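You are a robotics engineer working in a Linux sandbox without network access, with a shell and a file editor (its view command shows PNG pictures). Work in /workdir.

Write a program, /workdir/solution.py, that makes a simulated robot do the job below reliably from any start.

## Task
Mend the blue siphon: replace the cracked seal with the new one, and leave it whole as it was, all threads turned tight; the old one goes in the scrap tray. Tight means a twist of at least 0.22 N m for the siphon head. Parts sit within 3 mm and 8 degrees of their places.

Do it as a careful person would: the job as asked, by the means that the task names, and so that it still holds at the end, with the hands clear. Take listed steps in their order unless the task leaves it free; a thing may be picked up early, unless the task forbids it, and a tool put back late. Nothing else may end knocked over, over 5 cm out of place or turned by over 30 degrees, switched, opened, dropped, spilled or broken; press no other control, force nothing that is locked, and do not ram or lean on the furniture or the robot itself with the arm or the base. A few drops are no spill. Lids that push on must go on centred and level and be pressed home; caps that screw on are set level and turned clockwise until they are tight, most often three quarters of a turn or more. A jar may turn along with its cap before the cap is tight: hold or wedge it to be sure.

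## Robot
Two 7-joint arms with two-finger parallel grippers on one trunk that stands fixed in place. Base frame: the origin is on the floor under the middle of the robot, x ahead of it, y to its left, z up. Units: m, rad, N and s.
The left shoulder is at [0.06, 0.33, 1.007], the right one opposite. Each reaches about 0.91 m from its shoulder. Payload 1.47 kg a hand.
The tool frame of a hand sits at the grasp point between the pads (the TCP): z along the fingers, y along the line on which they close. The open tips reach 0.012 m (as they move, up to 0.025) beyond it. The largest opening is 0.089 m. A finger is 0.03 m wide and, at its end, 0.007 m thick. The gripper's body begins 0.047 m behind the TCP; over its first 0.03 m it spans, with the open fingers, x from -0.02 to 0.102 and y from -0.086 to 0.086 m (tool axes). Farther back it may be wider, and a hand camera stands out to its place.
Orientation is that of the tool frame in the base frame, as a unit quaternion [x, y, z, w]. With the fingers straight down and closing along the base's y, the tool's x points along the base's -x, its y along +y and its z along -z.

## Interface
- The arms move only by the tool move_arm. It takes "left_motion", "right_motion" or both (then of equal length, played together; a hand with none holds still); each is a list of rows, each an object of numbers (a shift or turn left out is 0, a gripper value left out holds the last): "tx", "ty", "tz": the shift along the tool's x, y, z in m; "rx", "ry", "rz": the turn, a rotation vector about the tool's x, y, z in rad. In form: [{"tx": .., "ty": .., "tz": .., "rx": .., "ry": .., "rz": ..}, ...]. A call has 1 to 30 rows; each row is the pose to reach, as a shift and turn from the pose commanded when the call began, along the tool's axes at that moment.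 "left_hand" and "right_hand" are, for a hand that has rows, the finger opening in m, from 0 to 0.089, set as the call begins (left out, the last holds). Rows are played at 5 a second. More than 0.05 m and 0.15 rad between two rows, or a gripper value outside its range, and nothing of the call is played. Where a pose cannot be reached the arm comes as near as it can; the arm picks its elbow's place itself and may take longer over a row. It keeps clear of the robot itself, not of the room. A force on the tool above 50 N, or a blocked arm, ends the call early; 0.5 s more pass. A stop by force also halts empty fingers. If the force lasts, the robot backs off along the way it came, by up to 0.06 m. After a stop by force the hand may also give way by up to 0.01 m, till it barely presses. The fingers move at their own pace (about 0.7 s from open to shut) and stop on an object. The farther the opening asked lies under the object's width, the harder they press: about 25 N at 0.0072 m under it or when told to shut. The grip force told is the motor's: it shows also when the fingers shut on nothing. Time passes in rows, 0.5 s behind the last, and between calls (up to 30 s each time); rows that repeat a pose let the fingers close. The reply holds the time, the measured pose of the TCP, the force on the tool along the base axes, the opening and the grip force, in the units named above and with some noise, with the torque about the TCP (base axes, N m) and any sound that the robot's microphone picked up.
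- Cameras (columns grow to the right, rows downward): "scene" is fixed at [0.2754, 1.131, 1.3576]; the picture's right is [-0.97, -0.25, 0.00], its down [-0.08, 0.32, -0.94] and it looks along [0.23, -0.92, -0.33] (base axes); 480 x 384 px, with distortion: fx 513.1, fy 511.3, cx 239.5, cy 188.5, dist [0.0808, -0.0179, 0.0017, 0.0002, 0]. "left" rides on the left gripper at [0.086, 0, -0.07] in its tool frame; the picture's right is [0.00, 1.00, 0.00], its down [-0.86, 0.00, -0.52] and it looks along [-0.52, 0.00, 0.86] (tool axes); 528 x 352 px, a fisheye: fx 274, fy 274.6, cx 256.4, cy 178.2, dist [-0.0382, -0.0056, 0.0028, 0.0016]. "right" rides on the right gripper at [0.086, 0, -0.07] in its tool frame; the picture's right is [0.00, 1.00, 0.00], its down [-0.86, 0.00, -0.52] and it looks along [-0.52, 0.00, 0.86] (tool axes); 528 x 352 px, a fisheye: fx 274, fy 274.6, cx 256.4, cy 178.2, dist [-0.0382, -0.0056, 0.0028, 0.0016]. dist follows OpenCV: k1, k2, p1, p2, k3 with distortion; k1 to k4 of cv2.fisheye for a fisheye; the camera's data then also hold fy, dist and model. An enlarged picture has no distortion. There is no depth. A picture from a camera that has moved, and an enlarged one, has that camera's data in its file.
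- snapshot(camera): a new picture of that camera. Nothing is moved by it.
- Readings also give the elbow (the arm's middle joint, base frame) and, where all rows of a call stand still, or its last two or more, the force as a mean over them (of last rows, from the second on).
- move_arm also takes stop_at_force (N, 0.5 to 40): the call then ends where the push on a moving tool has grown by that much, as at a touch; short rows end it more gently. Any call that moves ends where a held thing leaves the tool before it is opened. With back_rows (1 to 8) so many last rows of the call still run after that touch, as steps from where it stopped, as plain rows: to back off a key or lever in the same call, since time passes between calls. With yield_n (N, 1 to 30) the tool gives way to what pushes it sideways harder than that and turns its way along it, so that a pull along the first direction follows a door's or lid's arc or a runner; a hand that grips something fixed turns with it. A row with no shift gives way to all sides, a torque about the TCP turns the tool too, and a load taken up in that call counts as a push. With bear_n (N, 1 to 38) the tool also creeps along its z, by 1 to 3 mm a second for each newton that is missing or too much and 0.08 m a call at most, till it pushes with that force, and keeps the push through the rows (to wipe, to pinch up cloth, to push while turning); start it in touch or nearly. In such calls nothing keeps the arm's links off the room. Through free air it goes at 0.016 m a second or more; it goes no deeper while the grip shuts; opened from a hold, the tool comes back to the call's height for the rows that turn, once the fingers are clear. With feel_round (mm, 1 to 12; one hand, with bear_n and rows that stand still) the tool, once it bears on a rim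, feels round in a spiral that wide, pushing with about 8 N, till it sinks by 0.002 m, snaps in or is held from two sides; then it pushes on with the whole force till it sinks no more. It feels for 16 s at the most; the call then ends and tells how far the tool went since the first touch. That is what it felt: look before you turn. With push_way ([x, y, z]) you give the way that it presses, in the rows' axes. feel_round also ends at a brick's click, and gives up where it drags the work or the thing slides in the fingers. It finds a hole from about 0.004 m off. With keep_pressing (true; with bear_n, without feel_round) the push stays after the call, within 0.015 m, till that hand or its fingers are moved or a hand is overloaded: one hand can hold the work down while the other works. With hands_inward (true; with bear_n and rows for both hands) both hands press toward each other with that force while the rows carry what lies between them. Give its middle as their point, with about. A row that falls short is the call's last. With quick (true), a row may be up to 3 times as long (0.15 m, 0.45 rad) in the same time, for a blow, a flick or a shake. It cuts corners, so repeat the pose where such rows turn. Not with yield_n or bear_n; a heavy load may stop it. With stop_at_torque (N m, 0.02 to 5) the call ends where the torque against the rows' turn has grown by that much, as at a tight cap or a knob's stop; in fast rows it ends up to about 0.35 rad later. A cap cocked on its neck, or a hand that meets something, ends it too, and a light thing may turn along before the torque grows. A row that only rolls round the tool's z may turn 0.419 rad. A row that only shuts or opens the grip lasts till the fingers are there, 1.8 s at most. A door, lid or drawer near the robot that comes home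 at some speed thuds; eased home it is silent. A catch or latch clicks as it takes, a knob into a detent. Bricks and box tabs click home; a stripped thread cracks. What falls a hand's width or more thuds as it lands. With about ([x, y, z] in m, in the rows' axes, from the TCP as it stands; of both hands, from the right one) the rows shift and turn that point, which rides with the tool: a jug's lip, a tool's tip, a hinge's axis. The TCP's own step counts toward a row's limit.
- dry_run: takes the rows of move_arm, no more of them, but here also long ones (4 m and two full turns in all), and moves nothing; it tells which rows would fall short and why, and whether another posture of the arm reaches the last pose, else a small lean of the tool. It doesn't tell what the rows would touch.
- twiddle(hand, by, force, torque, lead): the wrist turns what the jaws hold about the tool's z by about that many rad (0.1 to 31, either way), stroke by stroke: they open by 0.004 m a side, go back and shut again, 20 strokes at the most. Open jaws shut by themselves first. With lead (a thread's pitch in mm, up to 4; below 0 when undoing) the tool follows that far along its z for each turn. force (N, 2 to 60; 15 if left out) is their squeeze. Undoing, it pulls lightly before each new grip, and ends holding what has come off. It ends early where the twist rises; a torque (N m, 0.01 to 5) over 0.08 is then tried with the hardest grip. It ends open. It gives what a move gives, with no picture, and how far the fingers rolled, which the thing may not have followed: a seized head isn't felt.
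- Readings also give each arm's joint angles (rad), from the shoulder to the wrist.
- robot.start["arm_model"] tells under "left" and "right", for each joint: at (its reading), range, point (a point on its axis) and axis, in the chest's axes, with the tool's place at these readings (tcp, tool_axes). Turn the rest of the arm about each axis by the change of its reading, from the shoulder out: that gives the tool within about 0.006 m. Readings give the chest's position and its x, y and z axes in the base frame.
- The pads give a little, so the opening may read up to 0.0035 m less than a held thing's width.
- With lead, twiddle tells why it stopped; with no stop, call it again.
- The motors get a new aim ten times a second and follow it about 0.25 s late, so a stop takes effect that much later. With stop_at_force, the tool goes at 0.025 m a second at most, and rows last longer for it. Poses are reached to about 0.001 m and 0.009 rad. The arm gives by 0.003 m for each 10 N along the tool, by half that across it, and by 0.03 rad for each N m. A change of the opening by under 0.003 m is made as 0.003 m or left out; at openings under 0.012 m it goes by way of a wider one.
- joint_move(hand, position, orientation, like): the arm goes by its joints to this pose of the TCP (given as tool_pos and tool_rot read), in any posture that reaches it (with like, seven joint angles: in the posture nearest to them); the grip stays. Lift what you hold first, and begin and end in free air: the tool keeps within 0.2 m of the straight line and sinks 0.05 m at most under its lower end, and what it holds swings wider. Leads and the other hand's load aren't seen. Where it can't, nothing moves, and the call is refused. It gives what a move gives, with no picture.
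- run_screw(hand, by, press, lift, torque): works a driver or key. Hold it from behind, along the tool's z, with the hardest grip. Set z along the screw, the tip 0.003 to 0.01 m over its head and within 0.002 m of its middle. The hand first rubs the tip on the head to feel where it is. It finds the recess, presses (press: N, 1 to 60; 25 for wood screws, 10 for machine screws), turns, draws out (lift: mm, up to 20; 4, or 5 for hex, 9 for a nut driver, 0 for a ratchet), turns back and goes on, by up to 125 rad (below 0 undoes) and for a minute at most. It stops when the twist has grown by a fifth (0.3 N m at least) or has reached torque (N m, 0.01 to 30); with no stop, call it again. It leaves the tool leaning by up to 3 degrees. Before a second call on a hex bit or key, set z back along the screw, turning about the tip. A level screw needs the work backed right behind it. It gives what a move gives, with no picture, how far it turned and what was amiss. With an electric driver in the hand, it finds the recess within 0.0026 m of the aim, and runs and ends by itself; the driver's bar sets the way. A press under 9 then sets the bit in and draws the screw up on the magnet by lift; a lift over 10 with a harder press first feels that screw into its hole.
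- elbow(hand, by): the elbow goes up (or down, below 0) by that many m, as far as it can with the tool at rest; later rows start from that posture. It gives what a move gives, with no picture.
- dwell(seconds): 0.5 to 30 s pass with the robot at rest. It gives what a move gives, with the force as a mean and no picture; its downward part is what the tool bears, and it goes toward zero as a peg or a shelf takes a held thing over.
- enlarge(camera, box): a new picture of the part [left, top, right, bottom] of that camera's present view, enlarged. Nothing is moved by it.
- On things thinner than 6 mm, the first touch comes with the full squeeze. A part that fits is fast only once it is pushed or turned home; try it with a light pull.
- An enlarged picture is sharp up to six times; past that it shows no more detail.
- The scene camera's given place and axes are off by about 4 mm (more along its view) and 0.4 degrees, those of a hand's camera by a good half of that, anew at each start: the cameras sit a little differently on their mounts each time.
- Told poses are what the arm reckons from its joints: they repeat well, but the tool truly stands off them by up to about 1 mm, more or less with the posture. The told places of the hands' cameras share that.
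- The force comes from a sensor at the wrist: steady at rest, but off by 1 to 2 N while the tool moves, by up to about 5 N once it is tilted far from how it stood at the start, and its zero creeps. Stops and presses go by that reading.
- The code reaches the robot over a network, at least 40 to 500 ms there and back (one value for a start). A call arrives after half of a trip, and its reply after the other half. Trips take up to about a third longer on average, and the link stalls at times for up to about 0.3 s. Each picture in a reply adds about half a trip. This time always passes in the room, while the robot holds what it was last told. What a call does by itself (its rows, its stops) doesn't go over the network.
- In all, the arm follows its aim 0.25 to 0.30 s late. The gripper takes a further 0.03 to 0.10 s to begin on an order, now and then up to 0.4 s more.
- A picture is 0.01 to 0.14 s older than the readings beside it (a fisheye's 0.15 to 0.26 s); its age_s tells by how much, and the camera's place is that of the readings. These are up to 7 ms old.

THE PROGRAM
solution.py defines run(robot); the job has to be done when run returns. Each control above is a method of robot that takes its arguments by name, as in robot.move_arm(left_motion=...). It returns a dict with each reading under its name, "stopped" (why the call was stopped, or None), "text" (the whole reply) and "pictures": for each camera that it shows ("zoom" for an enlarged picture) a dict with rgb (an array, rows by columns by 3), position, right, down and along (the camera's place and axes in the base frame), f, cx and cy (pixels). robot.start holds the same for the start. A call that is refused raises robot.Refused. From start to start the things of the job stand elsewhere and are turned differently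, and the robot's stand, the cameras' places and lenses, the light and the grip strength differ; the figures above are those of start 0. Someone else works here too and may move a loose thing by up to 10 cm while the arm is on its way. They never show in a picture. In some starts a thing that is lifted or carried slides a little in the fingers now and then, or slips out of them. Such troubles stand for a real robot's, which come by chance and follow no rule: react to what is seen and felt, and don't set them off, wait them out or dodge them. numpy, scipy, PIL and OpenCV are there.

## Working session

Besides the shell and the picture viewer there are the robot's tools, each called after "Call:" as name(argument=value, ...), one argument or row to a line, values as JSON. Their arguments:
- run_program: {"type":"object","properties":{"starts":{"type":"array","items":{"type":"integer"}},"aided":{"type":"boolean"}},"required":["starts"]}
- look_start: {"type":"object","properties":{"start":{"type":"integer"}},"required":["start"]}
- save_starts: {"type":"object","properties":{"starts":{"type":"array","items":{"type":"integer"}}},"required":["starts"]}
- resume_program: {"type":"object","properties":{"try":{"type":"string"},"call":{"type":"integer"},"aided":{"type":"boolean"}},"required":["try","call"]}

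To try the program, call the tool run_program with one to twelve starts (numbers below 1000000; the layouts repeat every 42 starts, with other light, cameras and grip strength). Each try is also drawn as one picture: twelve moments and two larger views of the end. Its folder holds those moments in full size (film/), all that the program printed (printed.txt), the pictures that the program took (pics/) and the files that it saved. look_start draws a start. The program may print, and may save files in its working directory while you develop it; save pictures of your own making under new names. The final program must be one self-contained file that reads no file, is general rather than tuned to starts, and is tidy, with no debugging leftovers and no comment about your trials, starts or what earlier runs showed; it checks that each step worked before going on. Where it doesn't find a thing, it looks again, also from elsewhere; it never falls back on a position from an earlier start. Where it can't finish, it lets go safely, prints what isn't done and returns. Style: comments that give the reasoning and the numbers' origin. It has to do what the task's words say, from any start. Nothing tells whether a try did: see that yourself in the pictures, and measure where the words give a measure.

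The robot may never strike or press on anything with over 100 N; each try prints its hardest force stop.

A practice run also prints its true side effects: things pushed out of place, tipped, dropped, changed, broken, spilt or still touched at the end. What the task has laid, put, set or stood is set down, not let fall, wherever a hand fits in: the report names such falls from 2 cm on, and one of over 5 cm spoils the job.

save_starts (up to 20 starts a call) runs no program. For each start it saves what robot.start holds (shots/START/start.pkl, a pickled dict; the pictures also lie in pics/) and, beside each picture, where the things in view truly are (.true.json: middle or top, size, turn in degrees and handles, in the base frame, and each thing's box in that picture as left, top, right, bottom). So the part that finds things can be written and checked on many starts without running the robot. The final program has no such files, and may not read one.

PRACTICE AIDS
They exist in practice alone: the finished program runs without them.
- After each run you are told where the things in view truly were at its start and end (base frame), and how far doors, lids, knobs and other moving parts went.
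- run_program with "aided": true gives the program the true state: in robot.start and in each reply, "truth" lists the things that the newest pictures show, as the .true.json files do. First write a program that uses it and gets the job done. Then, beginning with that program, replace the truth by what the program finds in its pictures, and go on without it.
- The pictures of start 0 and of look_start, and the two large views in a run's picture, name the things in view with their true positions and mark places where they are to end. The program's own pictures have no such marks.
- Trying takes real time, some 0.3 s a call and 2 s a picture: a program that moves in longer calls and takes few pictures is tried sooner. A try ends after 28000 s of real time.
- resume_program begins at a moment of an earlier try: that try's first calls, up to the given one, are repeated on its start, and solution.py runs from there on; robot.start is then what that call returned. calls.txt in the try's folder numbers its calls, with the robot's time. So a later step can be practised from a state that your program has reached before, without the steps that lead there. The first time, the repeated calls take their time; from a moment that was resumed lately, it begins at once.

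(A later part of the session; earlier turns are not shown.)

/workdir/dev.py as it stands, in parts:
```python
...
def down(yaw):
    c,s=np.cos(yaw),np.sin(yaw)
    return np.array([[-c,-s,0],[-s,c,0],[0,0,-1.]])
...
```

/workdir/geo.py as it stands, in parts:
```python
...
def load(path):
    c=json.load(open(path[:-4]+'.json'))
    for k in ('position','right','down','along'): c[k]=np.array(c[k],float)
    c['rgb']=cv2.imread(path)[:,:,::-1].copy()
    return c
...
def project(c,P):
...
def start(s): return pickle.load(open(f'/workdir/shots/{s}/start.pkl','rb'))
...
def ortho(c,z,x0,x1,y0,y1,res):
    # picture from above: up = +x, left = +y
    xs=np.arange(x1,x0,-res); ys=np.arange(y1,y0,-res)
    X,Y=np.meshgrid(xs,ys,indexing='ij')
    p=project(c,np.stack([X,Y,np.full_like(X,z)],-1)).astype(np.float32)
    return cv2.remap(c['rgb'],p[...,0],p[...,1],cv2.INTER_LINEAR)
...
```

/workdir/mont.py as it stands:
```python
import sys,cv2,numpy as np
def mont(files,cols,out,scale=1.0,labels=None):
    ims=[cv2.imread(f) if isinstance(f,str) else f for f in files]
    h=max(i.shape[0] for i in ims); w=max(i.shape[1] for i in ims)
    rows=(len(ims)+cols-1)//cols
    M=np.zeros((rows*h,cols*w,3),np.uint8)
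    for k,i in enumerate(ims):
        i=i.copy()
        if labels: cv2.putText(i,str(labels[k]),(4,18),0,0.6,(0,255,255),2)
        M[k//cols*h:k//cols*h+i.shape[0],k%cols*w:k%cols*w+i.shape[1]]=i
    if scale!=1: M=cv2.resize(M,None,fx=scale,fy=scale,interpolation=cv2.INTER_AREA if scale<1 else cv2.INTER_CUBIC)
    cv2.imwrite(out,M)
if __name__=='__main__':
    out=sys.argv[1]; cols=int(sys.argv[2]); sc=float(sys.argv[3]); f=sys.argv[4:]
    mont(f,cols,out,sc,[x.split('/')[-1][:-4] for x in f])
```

View /workdir/my/m.png

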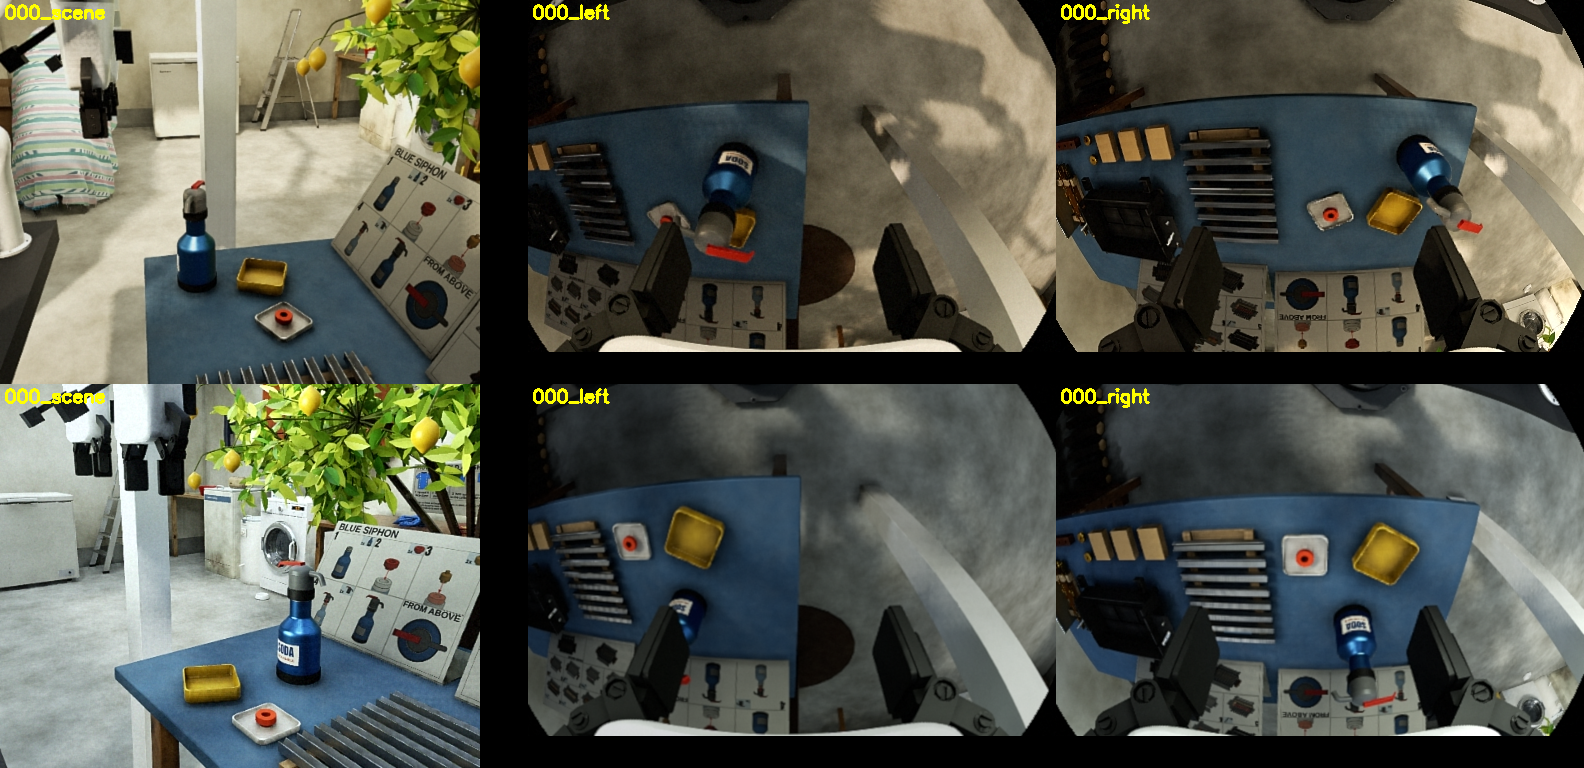

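```bash
cd /workdir && cut -c1-170 runs/013_start5/printed.txt | head -24
```

```text
roll r 422.8 [0.5161 0.0626 0.9465] yaw -153.0 err [ 0.3  0.1 -0.1] [-1.  2. -4.] F [2.3, 2.2, 1.8] T [0.25, -0.03, 0.02] w 0.0486 28.0  []
roll r 423.9 [0.516  0.0626 0.9465] yaw -154.9 err [ 0.2  0.1 -0.1] [-1.  2. -2.] F [2.6, 2.0, 1.4] T [0.2, -0.01, 0.04] w 0.0486 28.0  []
roll r 424.9 [0.5158 0.0623 0.9465] yaw -156.8 err [ 0.  -0.2 -0.1] [1. 2. 0.] F [2.7, 1.6, 1.8] T [0.06, 0.02, 0.05] w 0.0486 27.6  []
roll r 425.9 [0.5158 0.0623 0.9465] yaw -159.2 err [ 0.  -0.2 -0.1] [ 2.  0. -6.] F [3.3, 2.5, 1.6] T [0.05, 0.03, 0.04] w 0.0486 28.1  []
roll r 427.0 [0.5157 0.0622 0.9465] yaw -161.0 err [-0.1 -0.3 -0.1] [ 2. -2. -3.] F [2.9, 2.0, 1.9] T [0.1, 0.02, 0.06] w 0.0486 27.8  []
roll r 428.0 [0.5156 0.0621 0.9465] yaw -162.9 err [-0.2 -0.4 -0.1] [ 1.  0. -1.] F [2.4, 1.9, 1.9] T [0.01, -0.05, 0.02] w 0.0486 28.0  []
roll r 429.1 [0.5161 0.0623 0.9464] yaw -164.8 err [ 0.3 -0.2 -0.2] [1. 2. 0.] F [2.4, 1.9, 2.1] T [-0.02, 0.06, 0.08] w 0.0486 27.8  []
roll r 430.1 [0.5162 0.0625 0.9464] yaw -167.0 err [ 0.4  0.  -0.2] [-1.  2. -3.] F [1.9, 1.3, 1.9] T [0.28, -0.04, 0.12] w 0.0486 27.9  []
roll r 431.1 [0.5158 0.0621 0.9464] yaw -168.7 err [ 0.  -0.4 -0.2] [1. 0. 1.] F [3.2, 1.3, 2.1] T [0.03, 0.01, 0.14] w 0.0486 28.2  []
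roll r 432.2 [0.516  0.0622 0.9464] yaw -170.8 err [ 0.2 -0.3 -0.2] [1. 2. 0.] F [2.8, 1.4, 2.1] T [0.02, 0.05, 0.17] w 0.0486 28.1  []
roll r 433.2 [0.516  0.0623 0.9463] yaw -172.7 err [ 0.2 -0.2 -0.3] [-1.  2.  3.] F [3.0, 0.7, 2.0] T [0.27, 0.05, 0.2] w 0.0486 27.6  []
roll r 434.3 [0.5158 0.0621 0.9464] yaw -174.7 err [ 0.  -0.4 -0.2] [ 1. -0.  2.] F [2.6, 0.6, 2.3] T [0.06, 0.02, 0.23] w 0.0486 28.3  []
roll r 435.3 [0.5158 0.062  0.9463] yaw -176.7 err [ 0.  -0.5 -0.3] [1. 2. 3.] F [3.1, 0.7, 2.5] T [0.09, -0.01, 0.25] w 0.0486 28.0  []
roll r 436.4 [0.5157 0.062  0.9463] yaw -178.5 err [-0.1 -0.5 -0.3] [1. 2. 6.] F [3.0, 0.9, 2.3] T [0.04, 0.04, 0.27] w 0.0486 27.5  []
roll r 437.4 [0.5159 0.062  0.9463] yaw 179.7 err [ 0.1 -0.5 -0.3] [1. 2. 9.] F [2.9, 0.9, 2.5] T [0.09, 0.04, 0.3] w 0.0486 27.8  []
roll r 438.5 [0.5159 0.0619 0.9463] yaw 177.5 err [ 0.1 -0.6 -0.3] [ 1. -0.  5.] F [3.3, 1.3, 2.3] T [0.0, 0.06, 0.33] w 0.0486 27.7  []
roll r 439.5 [0.5158 0.0619 0.9463] yaw 175.8 err [ 0.  -0.6 -0.3] [ 1. -0. 10.] F [3.0, 0.9, 2.6] T [0.01, 0.02, 0.34] w 0.0486 27.8  []
roll r 440.5 [0.5159 0.0618 0.9463] yaw 173.8 err [ 0.1 -0.7 -0.3] [ 1.  2. 11.] F [3.0, 0.8, 2.5] T [-0.01, 0.01, 0.4] w 0.0486 28.0  []
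roll r 441.6 [0.5158 0.0618 0.9463] yaw 171.9 err [ 0.  -0.7 -0.3] [ 1.  2. 12.] F [3.2, 0.7, 2.4] T [0.02, 0.02, 0.4] w 0.0486 27.6  []
roll r 442.6 [0.5157 0.0618 0.9463] yaw 170.0 err [-0.1 -0.7 -0.3] [ 0. -0. 15.] F [3.2, 0.8, 2.4] T [-0.01, 0.04, 0.4] w 0.0486 28.1  []
roll r 443.7 [0.5157 0.0618 0.9463] yaw 167.7 err [-0.1 -0.7 -0.3] [ 1.  2. 10.] F [3.1, 0.8, 2.6] T [-0.06, 0.02, 0.42] w 0.0486 28.0  []
{'name': 'siphon head', 'centre': [0.515, 0.062, 0.938], 'size': [0.117, 0.052, 0.07], 'yaw': -11.0, 'tilt': 0, 'foot_top_z': [0.903, 0.973]} -117.0
grip r 445.4 [0.5144 0.062  0.9451] yaw 167.3 err [-1.4 -0.5 -1.5] [1. 2. 2.] F [0.1, -0.2, 0.3] T [0.04, 0.02, 0.0] w 0.0704 0.2  []
{'name': 'siphon head', 'centre': [0.516, 0.062, 0.938], 'size': [0.117, 0.052, 0.07], 'yaw': -10.0, 'tilt': 0, 'foot_top_z': [0.903, 0.973]} -116.0
```

```bash
cd /workdir && python3 mont.py my/m.png 4 0.75 runs/005_start5/pics/013_right.png runs/005_start5/pics/014_zoom.png runs/005_start5/pics/018_right.png runs/005_start5/pics/019_zoom.png runs/009_start5/pics/130_right.png runs/009_start5/pics/131_zoom.png runs/009_start5/pics/144_right.png runs/009_start5/pics/145_zoom.png runs/009_start5/pics/148_zoom.png runs/010_start5/pics/172_zoom.png runs/010_start5/pics/182_zoom.png runs/010_start5/pics/186_zoom.png; ls runs/011_start5/pics runs/012_start5/pics | grep png | tr '\n' ' '
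```

```text
216_right.png 217_zoom.png 219_right.png 220_zoom.png 226_right.png 227_zoom.png 248_right.png 249_zoom.png 256_right.png 257_zoom.png 273_right.png 274_zoom.png 282_right.png 283_zoom.png 286_scene.png 291_scene.png 302_scene.png 312_scene.png 322_scene.png 332_scene.png 342_scene.png 
```

View /workdir/my/m.png

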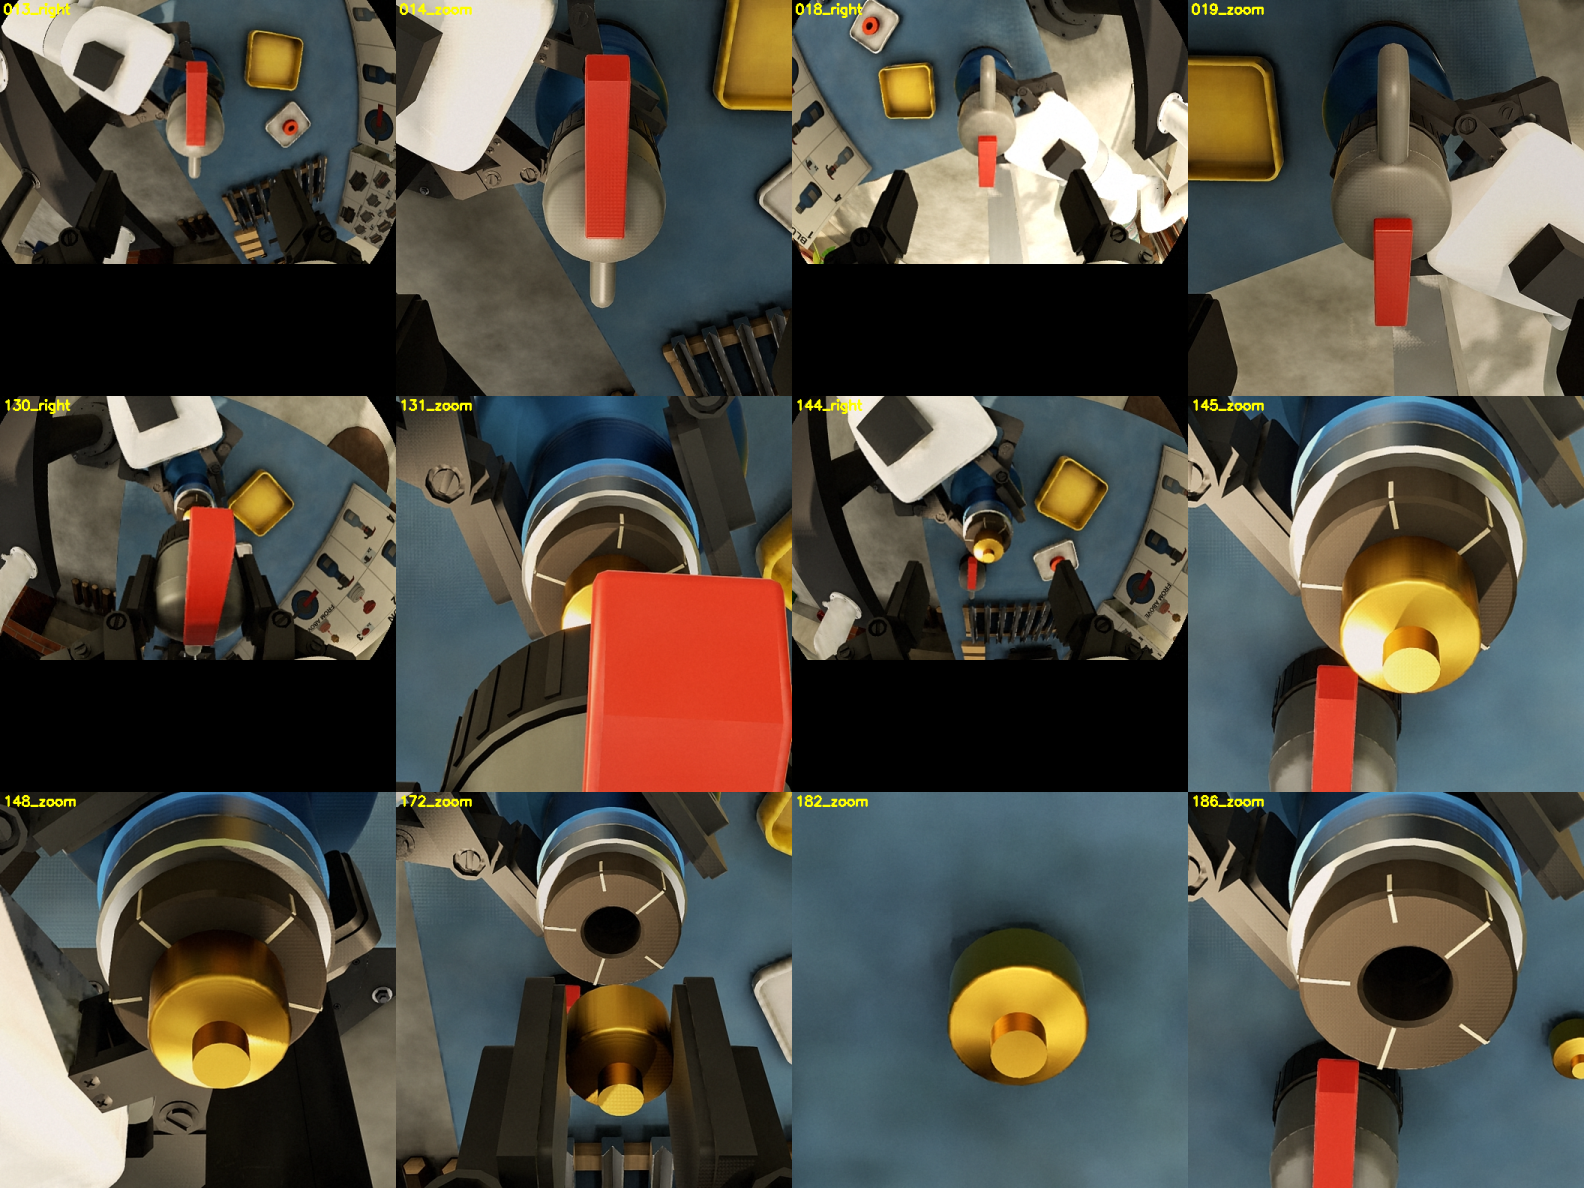

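```bash
cd /workdir
python3 - <<'E'
from geo import *
from mont import mont
import cv2
c=load('runs/005_start5/pics/009_scene.png')
a=cv2.resize(c['rgb'][:,:,::-1],None,fx=1.6,fy=1.6,interpolation=cv2.INTER_CUBIC)
c2=load('runs/005_start5/pics/024_scene.png')
b=cv2.resize(c2['rgb'][:,:,::-1],None,fx=1.6,fy=1.6,interpolation=cv2.INTER_CUBIC)
mont([a,b],2,'my/m.png')
E
sed -n 1,14p runs/005_start5/printed.txt | cut -c1-260
```

```text
go left t 3.5 [0.4345 0.1786 1.0347] yaw -55.1 z [ 0.438  -0.6242 -0.647 ] F [0.1, 0.1, -0.1] T [-0.02, 0.0, 0.0] w 0.089 0.0 q [1.443, -1.503, -1.093, 2.665, -1.173, 0.853, -3.065] stop None ["left joints allow a turn about the tool's z of"]
go left t 4.5 [0.4344 0.1761 0.9977] yaw -54.7 z [ 0.4998 -0.7076 -0.4995] F [-0.2, -0.1, -0.2] T [-0.01, -0.03, 0.04] w 0.089 0.0 q [1.435, -2.023, -1.351, 2.782, -1.614, 1.025, -3.058] stop None ['left hand out of reach, approached as far as the arm can', "l
go left t 13.3 [0.5131 0.066  0.883 ] yaw -54.9 z [ 0.5749 -0.8182 -0.0064] F [0.0, 0.4, -0.3] T [-0.03, -0.03, -0.01] w 0.089 0.0 q [1.871, -2.019, -1.89, 2.225, -3.04, 0.073, -2.217] stop None ["left joints allow a turn about the tool's z of"]
grip left t 15.1 [0.5127 0.0659 0.8831] yaw -54.9 z [ 0.5749 -0.8182 -0.0039] F [-0.8, 0.1, 2.6] T [0.07, 0.02, 0.3] w 0.0419 27.4 q [1.871, -2.019, -1.89, 2.225, -3.042, 0.072, -2.218] stop None ["left joints allow a turn about the tool's z of"]
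    siphon flask [0.515, 0.063, 0.829] [0.088, 0.088, 0.178] -113.0 0 [0.74, 0.918]
    new seal [0.661, -0.113, 0.753] [0.034, 0.034, 0.018] -63.0 0 [0.744, 0.762]
    siphon head [0.515, 0.063, 0.938] [0.117, 0.052, 0.07] -113.0 0 [0.903, 0.973]
    scrap [0.658, 0.035, 0.744] [0.094, 0.094] 66.0 None None
    scrap tray [0.658, 0.035, 0.754] [0.1, 0.1, 0.028] 66.0 0 [0.74, 0.768]
    spares dish [0.661, -0.113, 0.746] [0.085, 0.085, 0.012] -63.0 0 [0.74, 0.752]
    grate bar [0.664, -0.33, 0.757] [0.016, 0.19, 0.021] 0.0 0 [0.747, 0.768]
    bar rest [0.61, -0.33, 0.746] [0.148, 0.3, 0.012] -90.0 0 [0.74, 0.752]
go right t 19.0 [0.5159 0.063  1.0597] yaw -113.0 z [-0.0039 -0.005  -1.    ] F [0.2, -0.5, 0.5] T [0.07, 0.03, 0.01] w 0.089 0.1 q [0.935, 0.499, -0.346, 1.126, 0.162, 1.546, -0.545] stop None ["right joints allow a turn about the tool's z of"]
go right t 20.7 [0.5156 0.0626 1.0314] yaw -112.8 z [ 0.0045  0.0078 -1.    ] F [-0.1, -0.3, 0.1] T [0.05, -0.02, 0.0] w 0.089 0.2 q [0.993, 0.471, -0.401, 1.262, 0.185, 1.435, -0.562] stop None ["right joints allow a turn about the tool's z of"]
```

View /workdir/my/m.png

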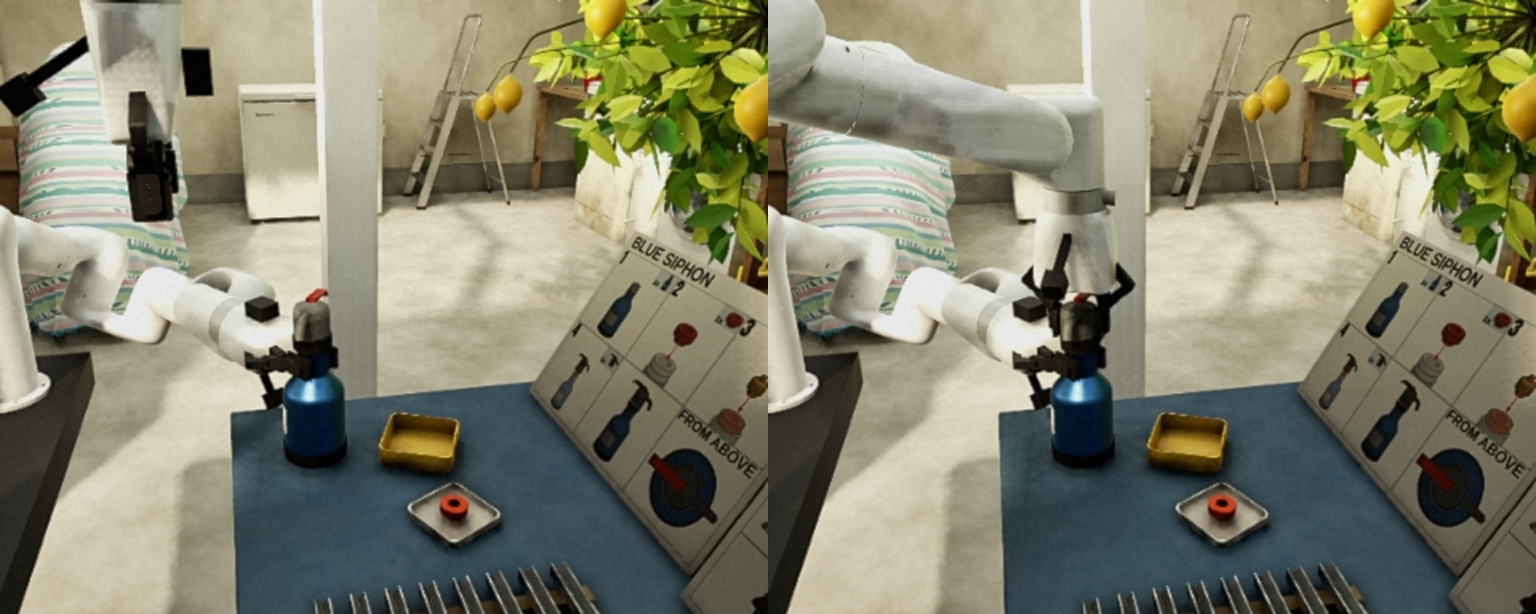

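```bash
cd /workdir && python3 - <<'E'
from geo import *
from mont import mont
ims=[];lab=[]
for s in (0,7,11,15,18,27,36,37):
    st=start(s)
    for k in ('left','right','scene'):
        c=st['pictures'][k]
        for q in ('position','right','down','along'): c[q]=np.array(c[q])
        o=ortho(c,0.74,0.25,0.95,-0.42,0.42,0.0032)
        ims.append(o[:,:,::-1]);lab.append(f'{s} {k}')
mont(ims,6,'my/m.png',1.0,lab)
print({k:v for k,v in c.items() if k!='rgb'})
E
```

```text
{'position': array([ 0.2622, -0.8636,  1.2049]), 'right': array([ 0.8875, -0.4609,  0.    ]), 'down': array([-0.1215, -0.2339, -0.9646]), 'along': array([ 0.4446,  0.8561, -0.2636]), 'f': 491.6, 'cx': 239.5, 'cy': 188.5, 'fy': 489.9, 'dist': array([ 0.0808, -0.0179,  0.0017,  0.0002,  0.    ]), 'model': 'radial', 'age_s': 0.041}
```

View /workdir/my/m.png

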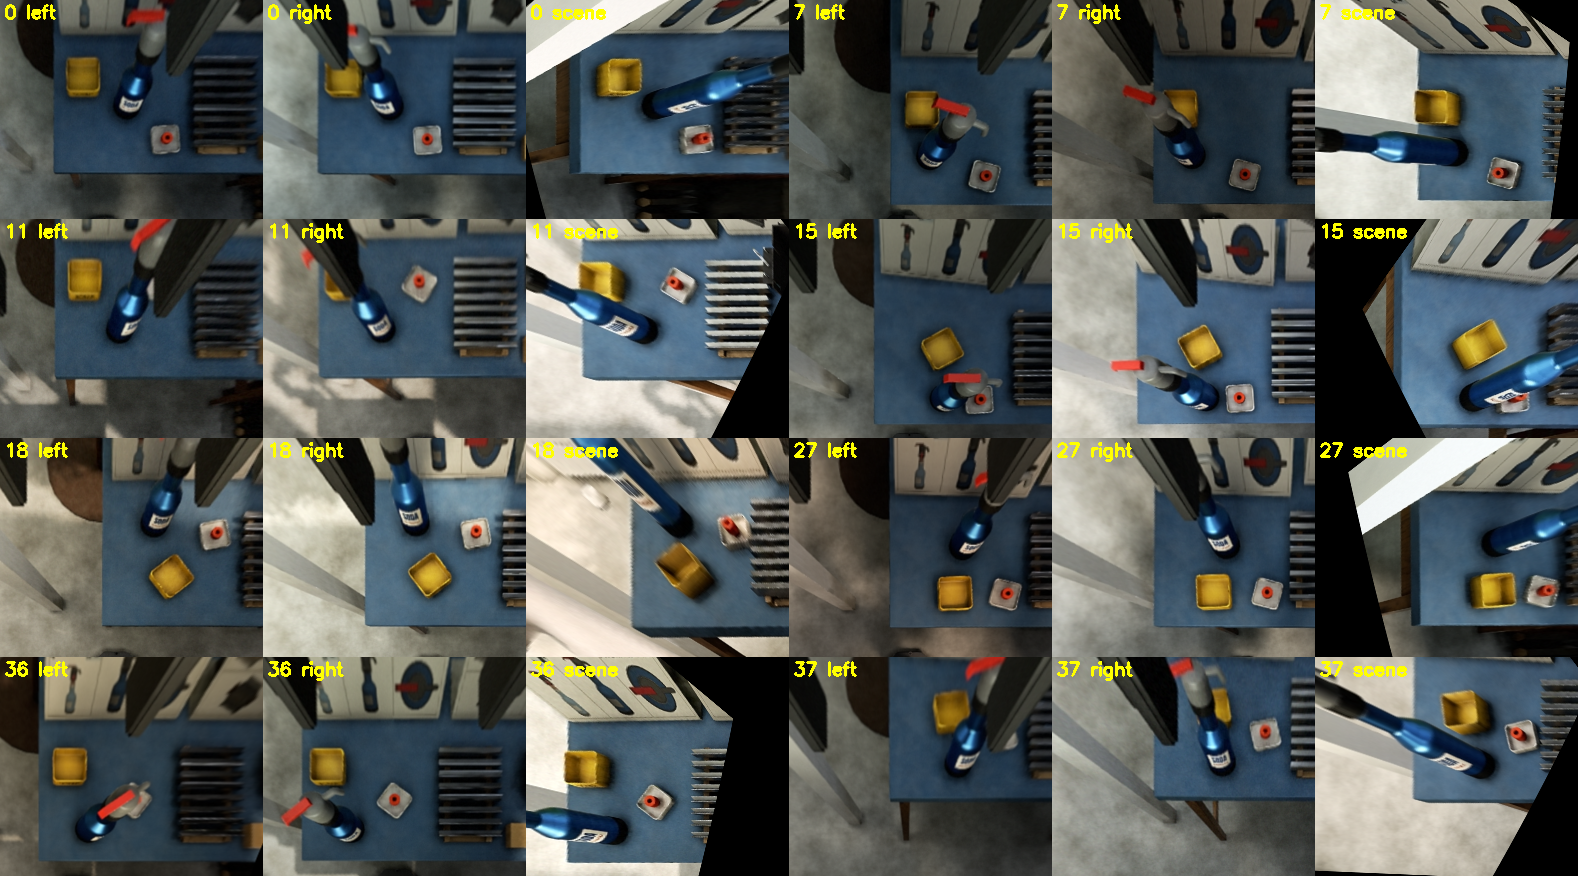

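```bash
cd /workdir && cat > cs.py <<'E'
from geo import *
import json,collections
def T(s):
    d={}
    for k in ('left','right','scene'):
        for t in json.load(open(f'/workdir/shots/{s}/pics/000_{k}.true.json'))['things']: d[t['name']]=t
    return d
def cams(s):
    st=start(s);out={}
    for k in ('left','right','scene'):
        c=st['pictures'][k]
        for q in ('position','right','down','along'): c[q]=np.array(c[q])
        out[k]=c
    return out
if __name__=='__main__':
  S=collections.defaultdict(list)
  for s in range(42):
    t=T(s);f=np.array(t['siphon flask']['centre']);se=np.array(t['new seal']['centre']);tr=np.array(t['scrap']['top'])
    for k,c in cams(s).items():
        hsv=cv2.cvtColor(c['rgb'].astype(np.float32)/255,cv2.COLOR_RGB2HSV)
        def at(P):
            p=project(c,np.array(P)).round().astype(int)
            ok=(p[:,0]>=0)&(p[:,1]>=0)&(p[:,0]<hsv.shape[1])&(p[:,1]<hsv.shape[0])
            return hsv[p[ok,1],p[ok,0]]
        g=np.array([(a,b) for a in np.linspace(-1,1,7) for b in np.linspace(-1,1,7)])
        kk='scene' if k=='scene' else 'hand'
        for name,P in dict(flask=np.c_[f[:2]+g*.012,np.full(49,.86)],neck=np.c_[f[:2]+g*.008,np.full(49,.885)],head=np.c_[f[:2]+g*.008,np.full(49,.94)],seal=np.c_[se[:2]+g*.012,np.full(49,.76)],tray=np.c_[tr[:2]+g*.025,np.full(49,.75)],table=np.c_[(f[:2]+se[:2])/2+g*.07,np.full(49,.74)]).items():
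            v=at(P)
            if len(v)>20:
                if name=='seal': v[:,0]=(v[:,0]+180)%360-180
                S[name,kk].append(np.median(v,0))
  for k,v in sorted(S.items()):
    v=np.array(v);print(k,len(v),*[np.percentile(v[:,i],[3,15,50,85,97]).round(2) for i in range(3)])
E
python3 cs.py
```

```text
('flask', 'hand') 84 [ 53.88 208.35 216.72 224.12 226.91] [0.26 0.73 0.87 0.91 0.94] [0.04 0.08 0.12 0.18 0.23]
('flask', 'scene') 42 [204.03 205.67 210.   213.19 216.39] [0.63 0.66 0.74 0.9  0.95] [0.14 0.19 0.46 0.65 0.77]
('head', 'hand') 84 [  4.88  32.07  46.67  91.83 140.46] [0.05 0.08 0.15 0.28 0.78] [0.03 0.15 0.42 0.51 0.74]
('head', 'scene') 42 [ 28.31  36.16  47.33  76.8  115.4 ] [0.05 0.09 0.16 0.25 0.34] [0.09 0.14 0.33 0.55 0.77]
('neck', 'hand') 84 [ 30.    38.36  52.05 153.   215.16] [0.13 0.18 0.37 0.53 0.68] [0.02 0.04 0.07 0.21 0.34]
('neck', 'scene') 42 [200.11 207.65 212.82 216.92 222.81] [0.44 0.69 0.84 0.91 0.93] [0.1  0.14 0.21 0.39 0.53]
('seal', 'hand') 84 [ 7.54  8.83  9.76 11.55 48.37] [0.25 0.82 0.87 0.9  0.92] [0.16 0.41 0.58 0.72 0.82]
('seal', 'scene') 42 [ 8.63 10.19 11.63 12.75 18.66] [0.33 0.74 0.81 0.86 0.9 ] [0.4  0.57 0.72 0.82 0.9 ]
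('table', 'hand') 84 [195.91 202.19 206.95 209.29 211.47] [0.33 0.39 0.48 0.52 0.56] [0.2  0.23 0.29 0.35 0.41]
('table', 'scene') 42 [197.31 201.01 206.28 208.75 210.97] [0.28 0.34 0.41 0.45 0.48] [0.32 0.36 0.43 0.54 0.62]
('tray', 'hand') 84 [31.36 38.67 41.75 45.24 60.  ] [0.13 0.64 0.83 0.89 0.92] [0.12 0.4  0.58 0.7  0.81]
('tray', 'scene') 42 [ 38.57  41.71  44.03  49.52 173.39] [0.64 0.71 0.81 0.86 0.9 ] [0.45 0.55 0.75 0.85 0.95]
```

```bash
mkdir -p /workdir/src && cd /workdir/src && cat > p1_base.py <<'E'
"""Mend the blue siphon: swap its cracked seal for the new one.

The head is unscrewed and set aside, the brass valve that stands in the seal is set aside, the cracked seal
goes into the scrap tray, and the siphon is put together again as its instruction board shows: seal (stem
down), valve, head. One hand holds the flask's neck while the other turns the head.

Lengths are in m, angles in rad, places in the base frame unless a comment says otherwise.
"""
from collections import namedtuple

import cv2
import numpy as np
from scipy.spatial.transform import Rotation

DEG = np.pi / 180
UP = np.array([0.0, 0.0, 1.0])

# ---------------------------------------------------------------------------------------------------------
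# The things. Their sizes are measured on enlarged pictures of them; their places are always looked up.
# ---------------------------------------------------------------------------------------------------------
TABLE = 0.74                      # height of the table top
LINER = 0.004                     # the floors of the dish and of the tray lie this much above it
FLASK_RADIUS = 0.042
NECK_GRIP = TABLE + 0.145         # the neck is bare from 0.126 to 0.163 up, and a finger is 0.03 wide
NECK_WIDTH = 0.042
RIM = TABLE + 0.178               # top of the flask's steel thread
PITCH = 0.003                     # of that thread
THREAD = 1074 * DEG               # from setting the head on until it takes 0.35 N m, as it did when found

# seat: height of the part's foot when it is home in the flask.
# top, radius: height over the foot, and radius, of the round edge by which the part is located.
# grip: the TCP's height over the foot. It keeps the finger tips 0.002 clear of what the part sits in.
# width: what the opening reads on the part. squeeze: the opening asked. gape: the opening on the way down.
Part = namedtuple("Part", "name seat top radius grip width squeeze gape")
HEAD = Part("head", TABLE + 0.163, 0.052, 0.0245, 0.042, 0.0486, 0.038, 0.076)
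VALVE = Part("valve", TABLE + 0.183, 0.018, 0.0105, 0.0335, 0.0208, 0.012, 0.044)
OLD_SEAL = Part("cracked seal", TABLE + 0.171, 0.018, 0.017, 0.0335, 0.028, 0.022, 0.052)
NEW_SEAL = OLD_SEAL._replace(name="new seal")
HEAD_REACH = 0.062                # lever and spout stand out this far from the head's axis


class Unfinished(Exception):
    """The job can't be taken any further; the message says why."""


def wrap(angle, period=2 * np.pi):
    return (angle + period / 2) % period - period / 2


def heading(angle):
    return np.array([np.cos(angle), np.sin(angle)])


def bearing(vector):
    return np.arctan2(vector[1], vector[0])


def at(xy, z):
    """Points with these ground coordinates at height z."""
    xy = np.asarray(xy, float)[..., :2]
    xy, z = np.broadcast_arrays(xy, np.asarray(z, float)[..., None])
    return np.concatenate([xy, z[..., :1]], axis=-1)


def apart(a, b):
    return float(np.hypot(a[0] - b[0], a[1] - b[1]))


E
cat > p2_view.py <<'E'
# ---------------------------------------------------------------------------------------------------------
# Pictures
# ---------------------------------------------------------------------------------------------------------
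# Hue range (degrees) and saturation range of each paint. Sun and shade change a paint's brightness tenfold
# but these only a little, so brightness is left out.
PAINTS = {
    "red": (-20, 21, 0.60, 1.0),
    "yellow": (33, 57, 0.60, 1.0),
    "flask": (198, 234, 0.66, 1.0),
    "table": (183, 226, 0.20, 0.66),
}


def paint_mask(rgb, paint):
    hue, saturation, value = cv2.split(cv2.cvtColor(rgb.astype(np.float32) / 255, cv2.COLOR_RGB2HSV))
    low, high, pale, deep = PAINTS[paint]
    # Below 4 % of full brightness the grain decides the hue.
    return ((hue - low) % 360 <= high - low) & (saturation >= pale) & (saturation <= deep) & (value > 0.04)


class View:
    """A picture with its camera. shift corrects the camera's told place."""

    def __init__(self, picture, shift=(0.0, 0.0, 0.0)):
        self.picture = picture
        self.rgb = np.asarray(picture["rgb"])
        self.position = np.array(picture["position"], float) + shift
        u, _, vt = np.linalg.svd(np.array([picture["right"], picture["down"], picture["along"]], float).T)
        self.axes = u @ vt

    def project(self, points):
        """Pixels of points; those behind the camera come out far outside the picture."""
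        x, y, z = np.moveaxis((np.asarray(points, float) - self.position) @ self.axes, -1, 0)
        model, k = self.picture.get("model"), self.picture.get("dist")
        if model == "fisheye":
            r = np.hypot(x, y) + 1e-12
            t = np.arctan2(r, z)
            scale = t * (1 + k[0] * t**2 + k[1] * t**4 + k[2] * t**6 + k[3] * t**8) / r
            u, v, valid = x * scale, y * scale, t < 1.0          # the lens goes black beyond 1 rad
        else:
            valid = z > 0.5 * np.hypot(x, y)
            u, v = x / np.where(valid, z, 1), y / np.where(valid, z, 1)
            if model == "radial":
                r2 = u * u + v * v
                gain = 1 + k[0] * r2 + k[1] * r2**2 + k[4] * r2**3
                u, v = (u * gain + 2 * k[2] * u * v + k[3] * (r2 + 2 * u * u),
                        v * gain + k[2] * (r2 + 2 * v * v) + 2 * k[3] * u * v)
        f = self.picture["f"]
        pixels = np.stack([f * u + self.picture["cx"], self.picture.get("fy", f) * v + self.picture["cy"]], -1)
        return np.where(valid[..., None], pixels, -1e3)

    def sees(self, points):
        pixels = self.project(points)
        return ((pixels >= 0) & (pixels <= np.array(self.rgb.shape[1::-1]) - 1)).all(-1)

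    def sample(self, points, image=None):
        """Values of the picture, or of an image made from it, at a 2-d array of points; 0 where unseen."""
        image = self.rgb if image is None else image
        pixels = self.project(points).astype(np.float32)
        return cv2.remap(image.astype(np.float32), pixels[..., 0], pixels[..., 1], cv2.INTER_LINEAR)

    def share(self, paint, points):
        return self.sample(points, paint_mask(self.rgb, paint))


def square(centre, half, cell):
    """Ground coordinates of a square of cells: x grows along the first index, y along the second."""
    steps = np.arange(-half, half + cell / 2, cell)
    return np.stack(np.meshgrid(centre[0] + steps, centre[1] + steps, indexing="ij"), -1)


def ring_mean(image, inner, outer, cell):
    """For each cell, the image's mean between two distances from it."""
    distance = np.linalg.norm(square((0, 0), np.ceil(outer / cell) * cell, cell), axis=-1)
    kernel = ((distance >= inner) & (distance <= outer)).astype(np.float32)
    return cv2.filter2D(image.astype(np.float32), -1, kernel / kernel.sum(), borderType=cv2.BORDER_CONSTANT)


def peak(score, cells):
    index = np.unravel_index(np.argmax(score), score.shape)
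    return cells[index], float(score[index])


# ---------------------------------------------------------------------------------------------------------
# Finding things from afar. Each view is laid onto level planes; a thing lies where the views agree.
# ---------------------------------------------------------------------------------------------------------
CELL = 0.004
FIELD = square((0.58, 0.0), 0.42, CELL)         # all of the table that the arms can reach


def spot_flask(views):
    """The flask's axis: deep blue fills its body in every view, and ends at its sides."""
    score = np.zeros(FIELD.shape[:2])
    for view in views:
        blue = paint_mask(view.rgb, "flask")
        away = FIELD - view.position[:2]
        across = away[..., ::-1] * [-1, 1] / (np.linalg.norm(away, axis=-1, keepdims=True) + 1e-9)
        weights = {-0.055: -0.5, -0.03: 1, 0.0: 1, 0.03: 1, 0.055: -0.5}
        heights = (0.03, 0.05, 0.07, 0.09)
        seen = sum(weight * view.sample(at(FIELD + offset * across, TABLE + z), blue)
                   for offset, weight in weights.items() for z in heights) / (3 * len(heights))
        # The root favours a place that all views support over one that a single view fills.
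        score += np.sqrt(np.clip(seen, 0, 1))
    place, best = peak(cv2.GaussianBlur(score, (0, 0), 1.5), FIELD)
    return place if best > 1.15 else None


def bare_table(views, flask):
    """Cells that show the table's paint in a view that isn't looking at them through the flask."""
    votes = np.zeros(FIELD.shape[:2])
    for view in views:
        hidden = np.zeros(votes.shape, bool)
        for z in np.arange(0.0, 0.14, 0.02):
            crossing = FIELD + (view.position[:2] - FIELD) * z / (view.position[2] - TABLE)
            hidden |= np.linalg.norm(crossing - flask, axis=-1) < FLASK_RADIUS + 0.008
        votes += (view.share("table", at(FIELD, TABLE)) > 0.5) & ~hidden
    bare = cv2.morphologyEx((votes > 0).astype(np.uint8), cv2.MORPH_OPEN, np.ones((3, 3), np.uint8))
    labels = cv2.connectedComponents(bare, connectivity=4)[1]
    around = labels[(np.linalg.norm(FIELD - flask, axis=-1) < 0.15) & (bare > 0)]
    return labels == np.bincount(around).argmax() if around.size else bare > 0


def spot_tray(views, bare):
    """The middle of the yellow tray, which is 0.1 wide and 0.028 high."""
    yellow = [view.share("yellow", at(FIELD, TABLE + 0.014)) for view in views]
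    agreed = np.minimum(sum(yellow), 2) / 2
    score = ring_mean(agreed, 0, 0.05, CELL) - ring_mean(agreed, 0.07, 0.085, CELL)
    place, best = peak(score * (ring_mean(bare, 0.07, 0.1, CELL) > 0.2), FIELD)
    return place if best > 0.4 else None


def spot_new_seal(views, bare):
    """A red ring at table level, seen twice. The board's red drawings have no table around them."""
    scores = []
    for view in views:
        red = view.share("red", at(FIELD, TABLE + 0.016))
        scores.append(np.clip(ring_mean(red, 0, 0.017, CELL) - 2 * ring_mean(red, 0.028, 0.04, CELL), 0, 1))
    second = np.sort(scores, axis=0)[-2]
    place, best = peak(second * (ring_mean(bare, 0.05, 0.1, CELL) > 0.2), FIELD)
    return place if best > 0.3 else None


E
cd /workdir && cat > t1.py <<'E'
exec(open('src/p1_base.py').read()+open('src/p2_view.py').read())
from cs import T,cams
from mont import mont
import time
ims=[]
for s in range(42):
    t=T(s);V=[View(c) for c in cams(s).values()];t0=time.time()
    f=spot_flask(V);tf=t['siphon flask']['centre']
    bare=bare_table(V,f if f is not None else np.array(tf[:2]))
    tr=spot_tray(V,bare);se=spot_new_seal(V,bare)
    e=lambda a,b: None if a is None else round(apart(a,b)*1000)
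    print(s,e(f,tf),e(tr,t['scrap']['top']),e(se,t['new seal']['centre']),end=' | ')
    ims.append(cv2.cvtColor(bare[::-1,::-1].astype(np.uint8)*255,cv2.COLOR_GRAY2BGR))
print(time.time()-t0)
mont(ims,9,'my/m.png',0.8,list(range(42)))
E
python3 t1.py
```

```text
0 8 4 2 | 1 7 4 2 | 2 0 2 3 | 3 8 6 5 | 4 2 3 4 | 5 8 2 5 | 6 1 5 2 | 7 4 8 3 | 8 10 6 3 | 9 8 7 4 | 10 5 4 4 | 11 4 3 3 | 12 4 4 2 | 13 9 5 2 | 14 5 4 2 | 15 10 6 1 | 16 2 1 3 | 17 4 5 3 | 18 9 5 5 | 19 8 4 1 | 20 4 3 5 | 21 3 5 7 | 22 0 5 2 | 23 4 2 1 | 24 8 7 6 | 25 8 12 1 | 26 17 0 3 | 27 9 1 2 | 28 6 3 3 | 29 5 5 8 | 30 2 2 7 | 31 5 1 2 | 32 3 6 7 | 33 2 4 1 | 34 2 7 7 | 35 4 5 6 | 36 6 2 1 | 37 26 6 1 | 38 4 3 2 | 39 5 6 2 | 40 4 4 4 | 41 6 10 1 | 0.3195335865020752
```

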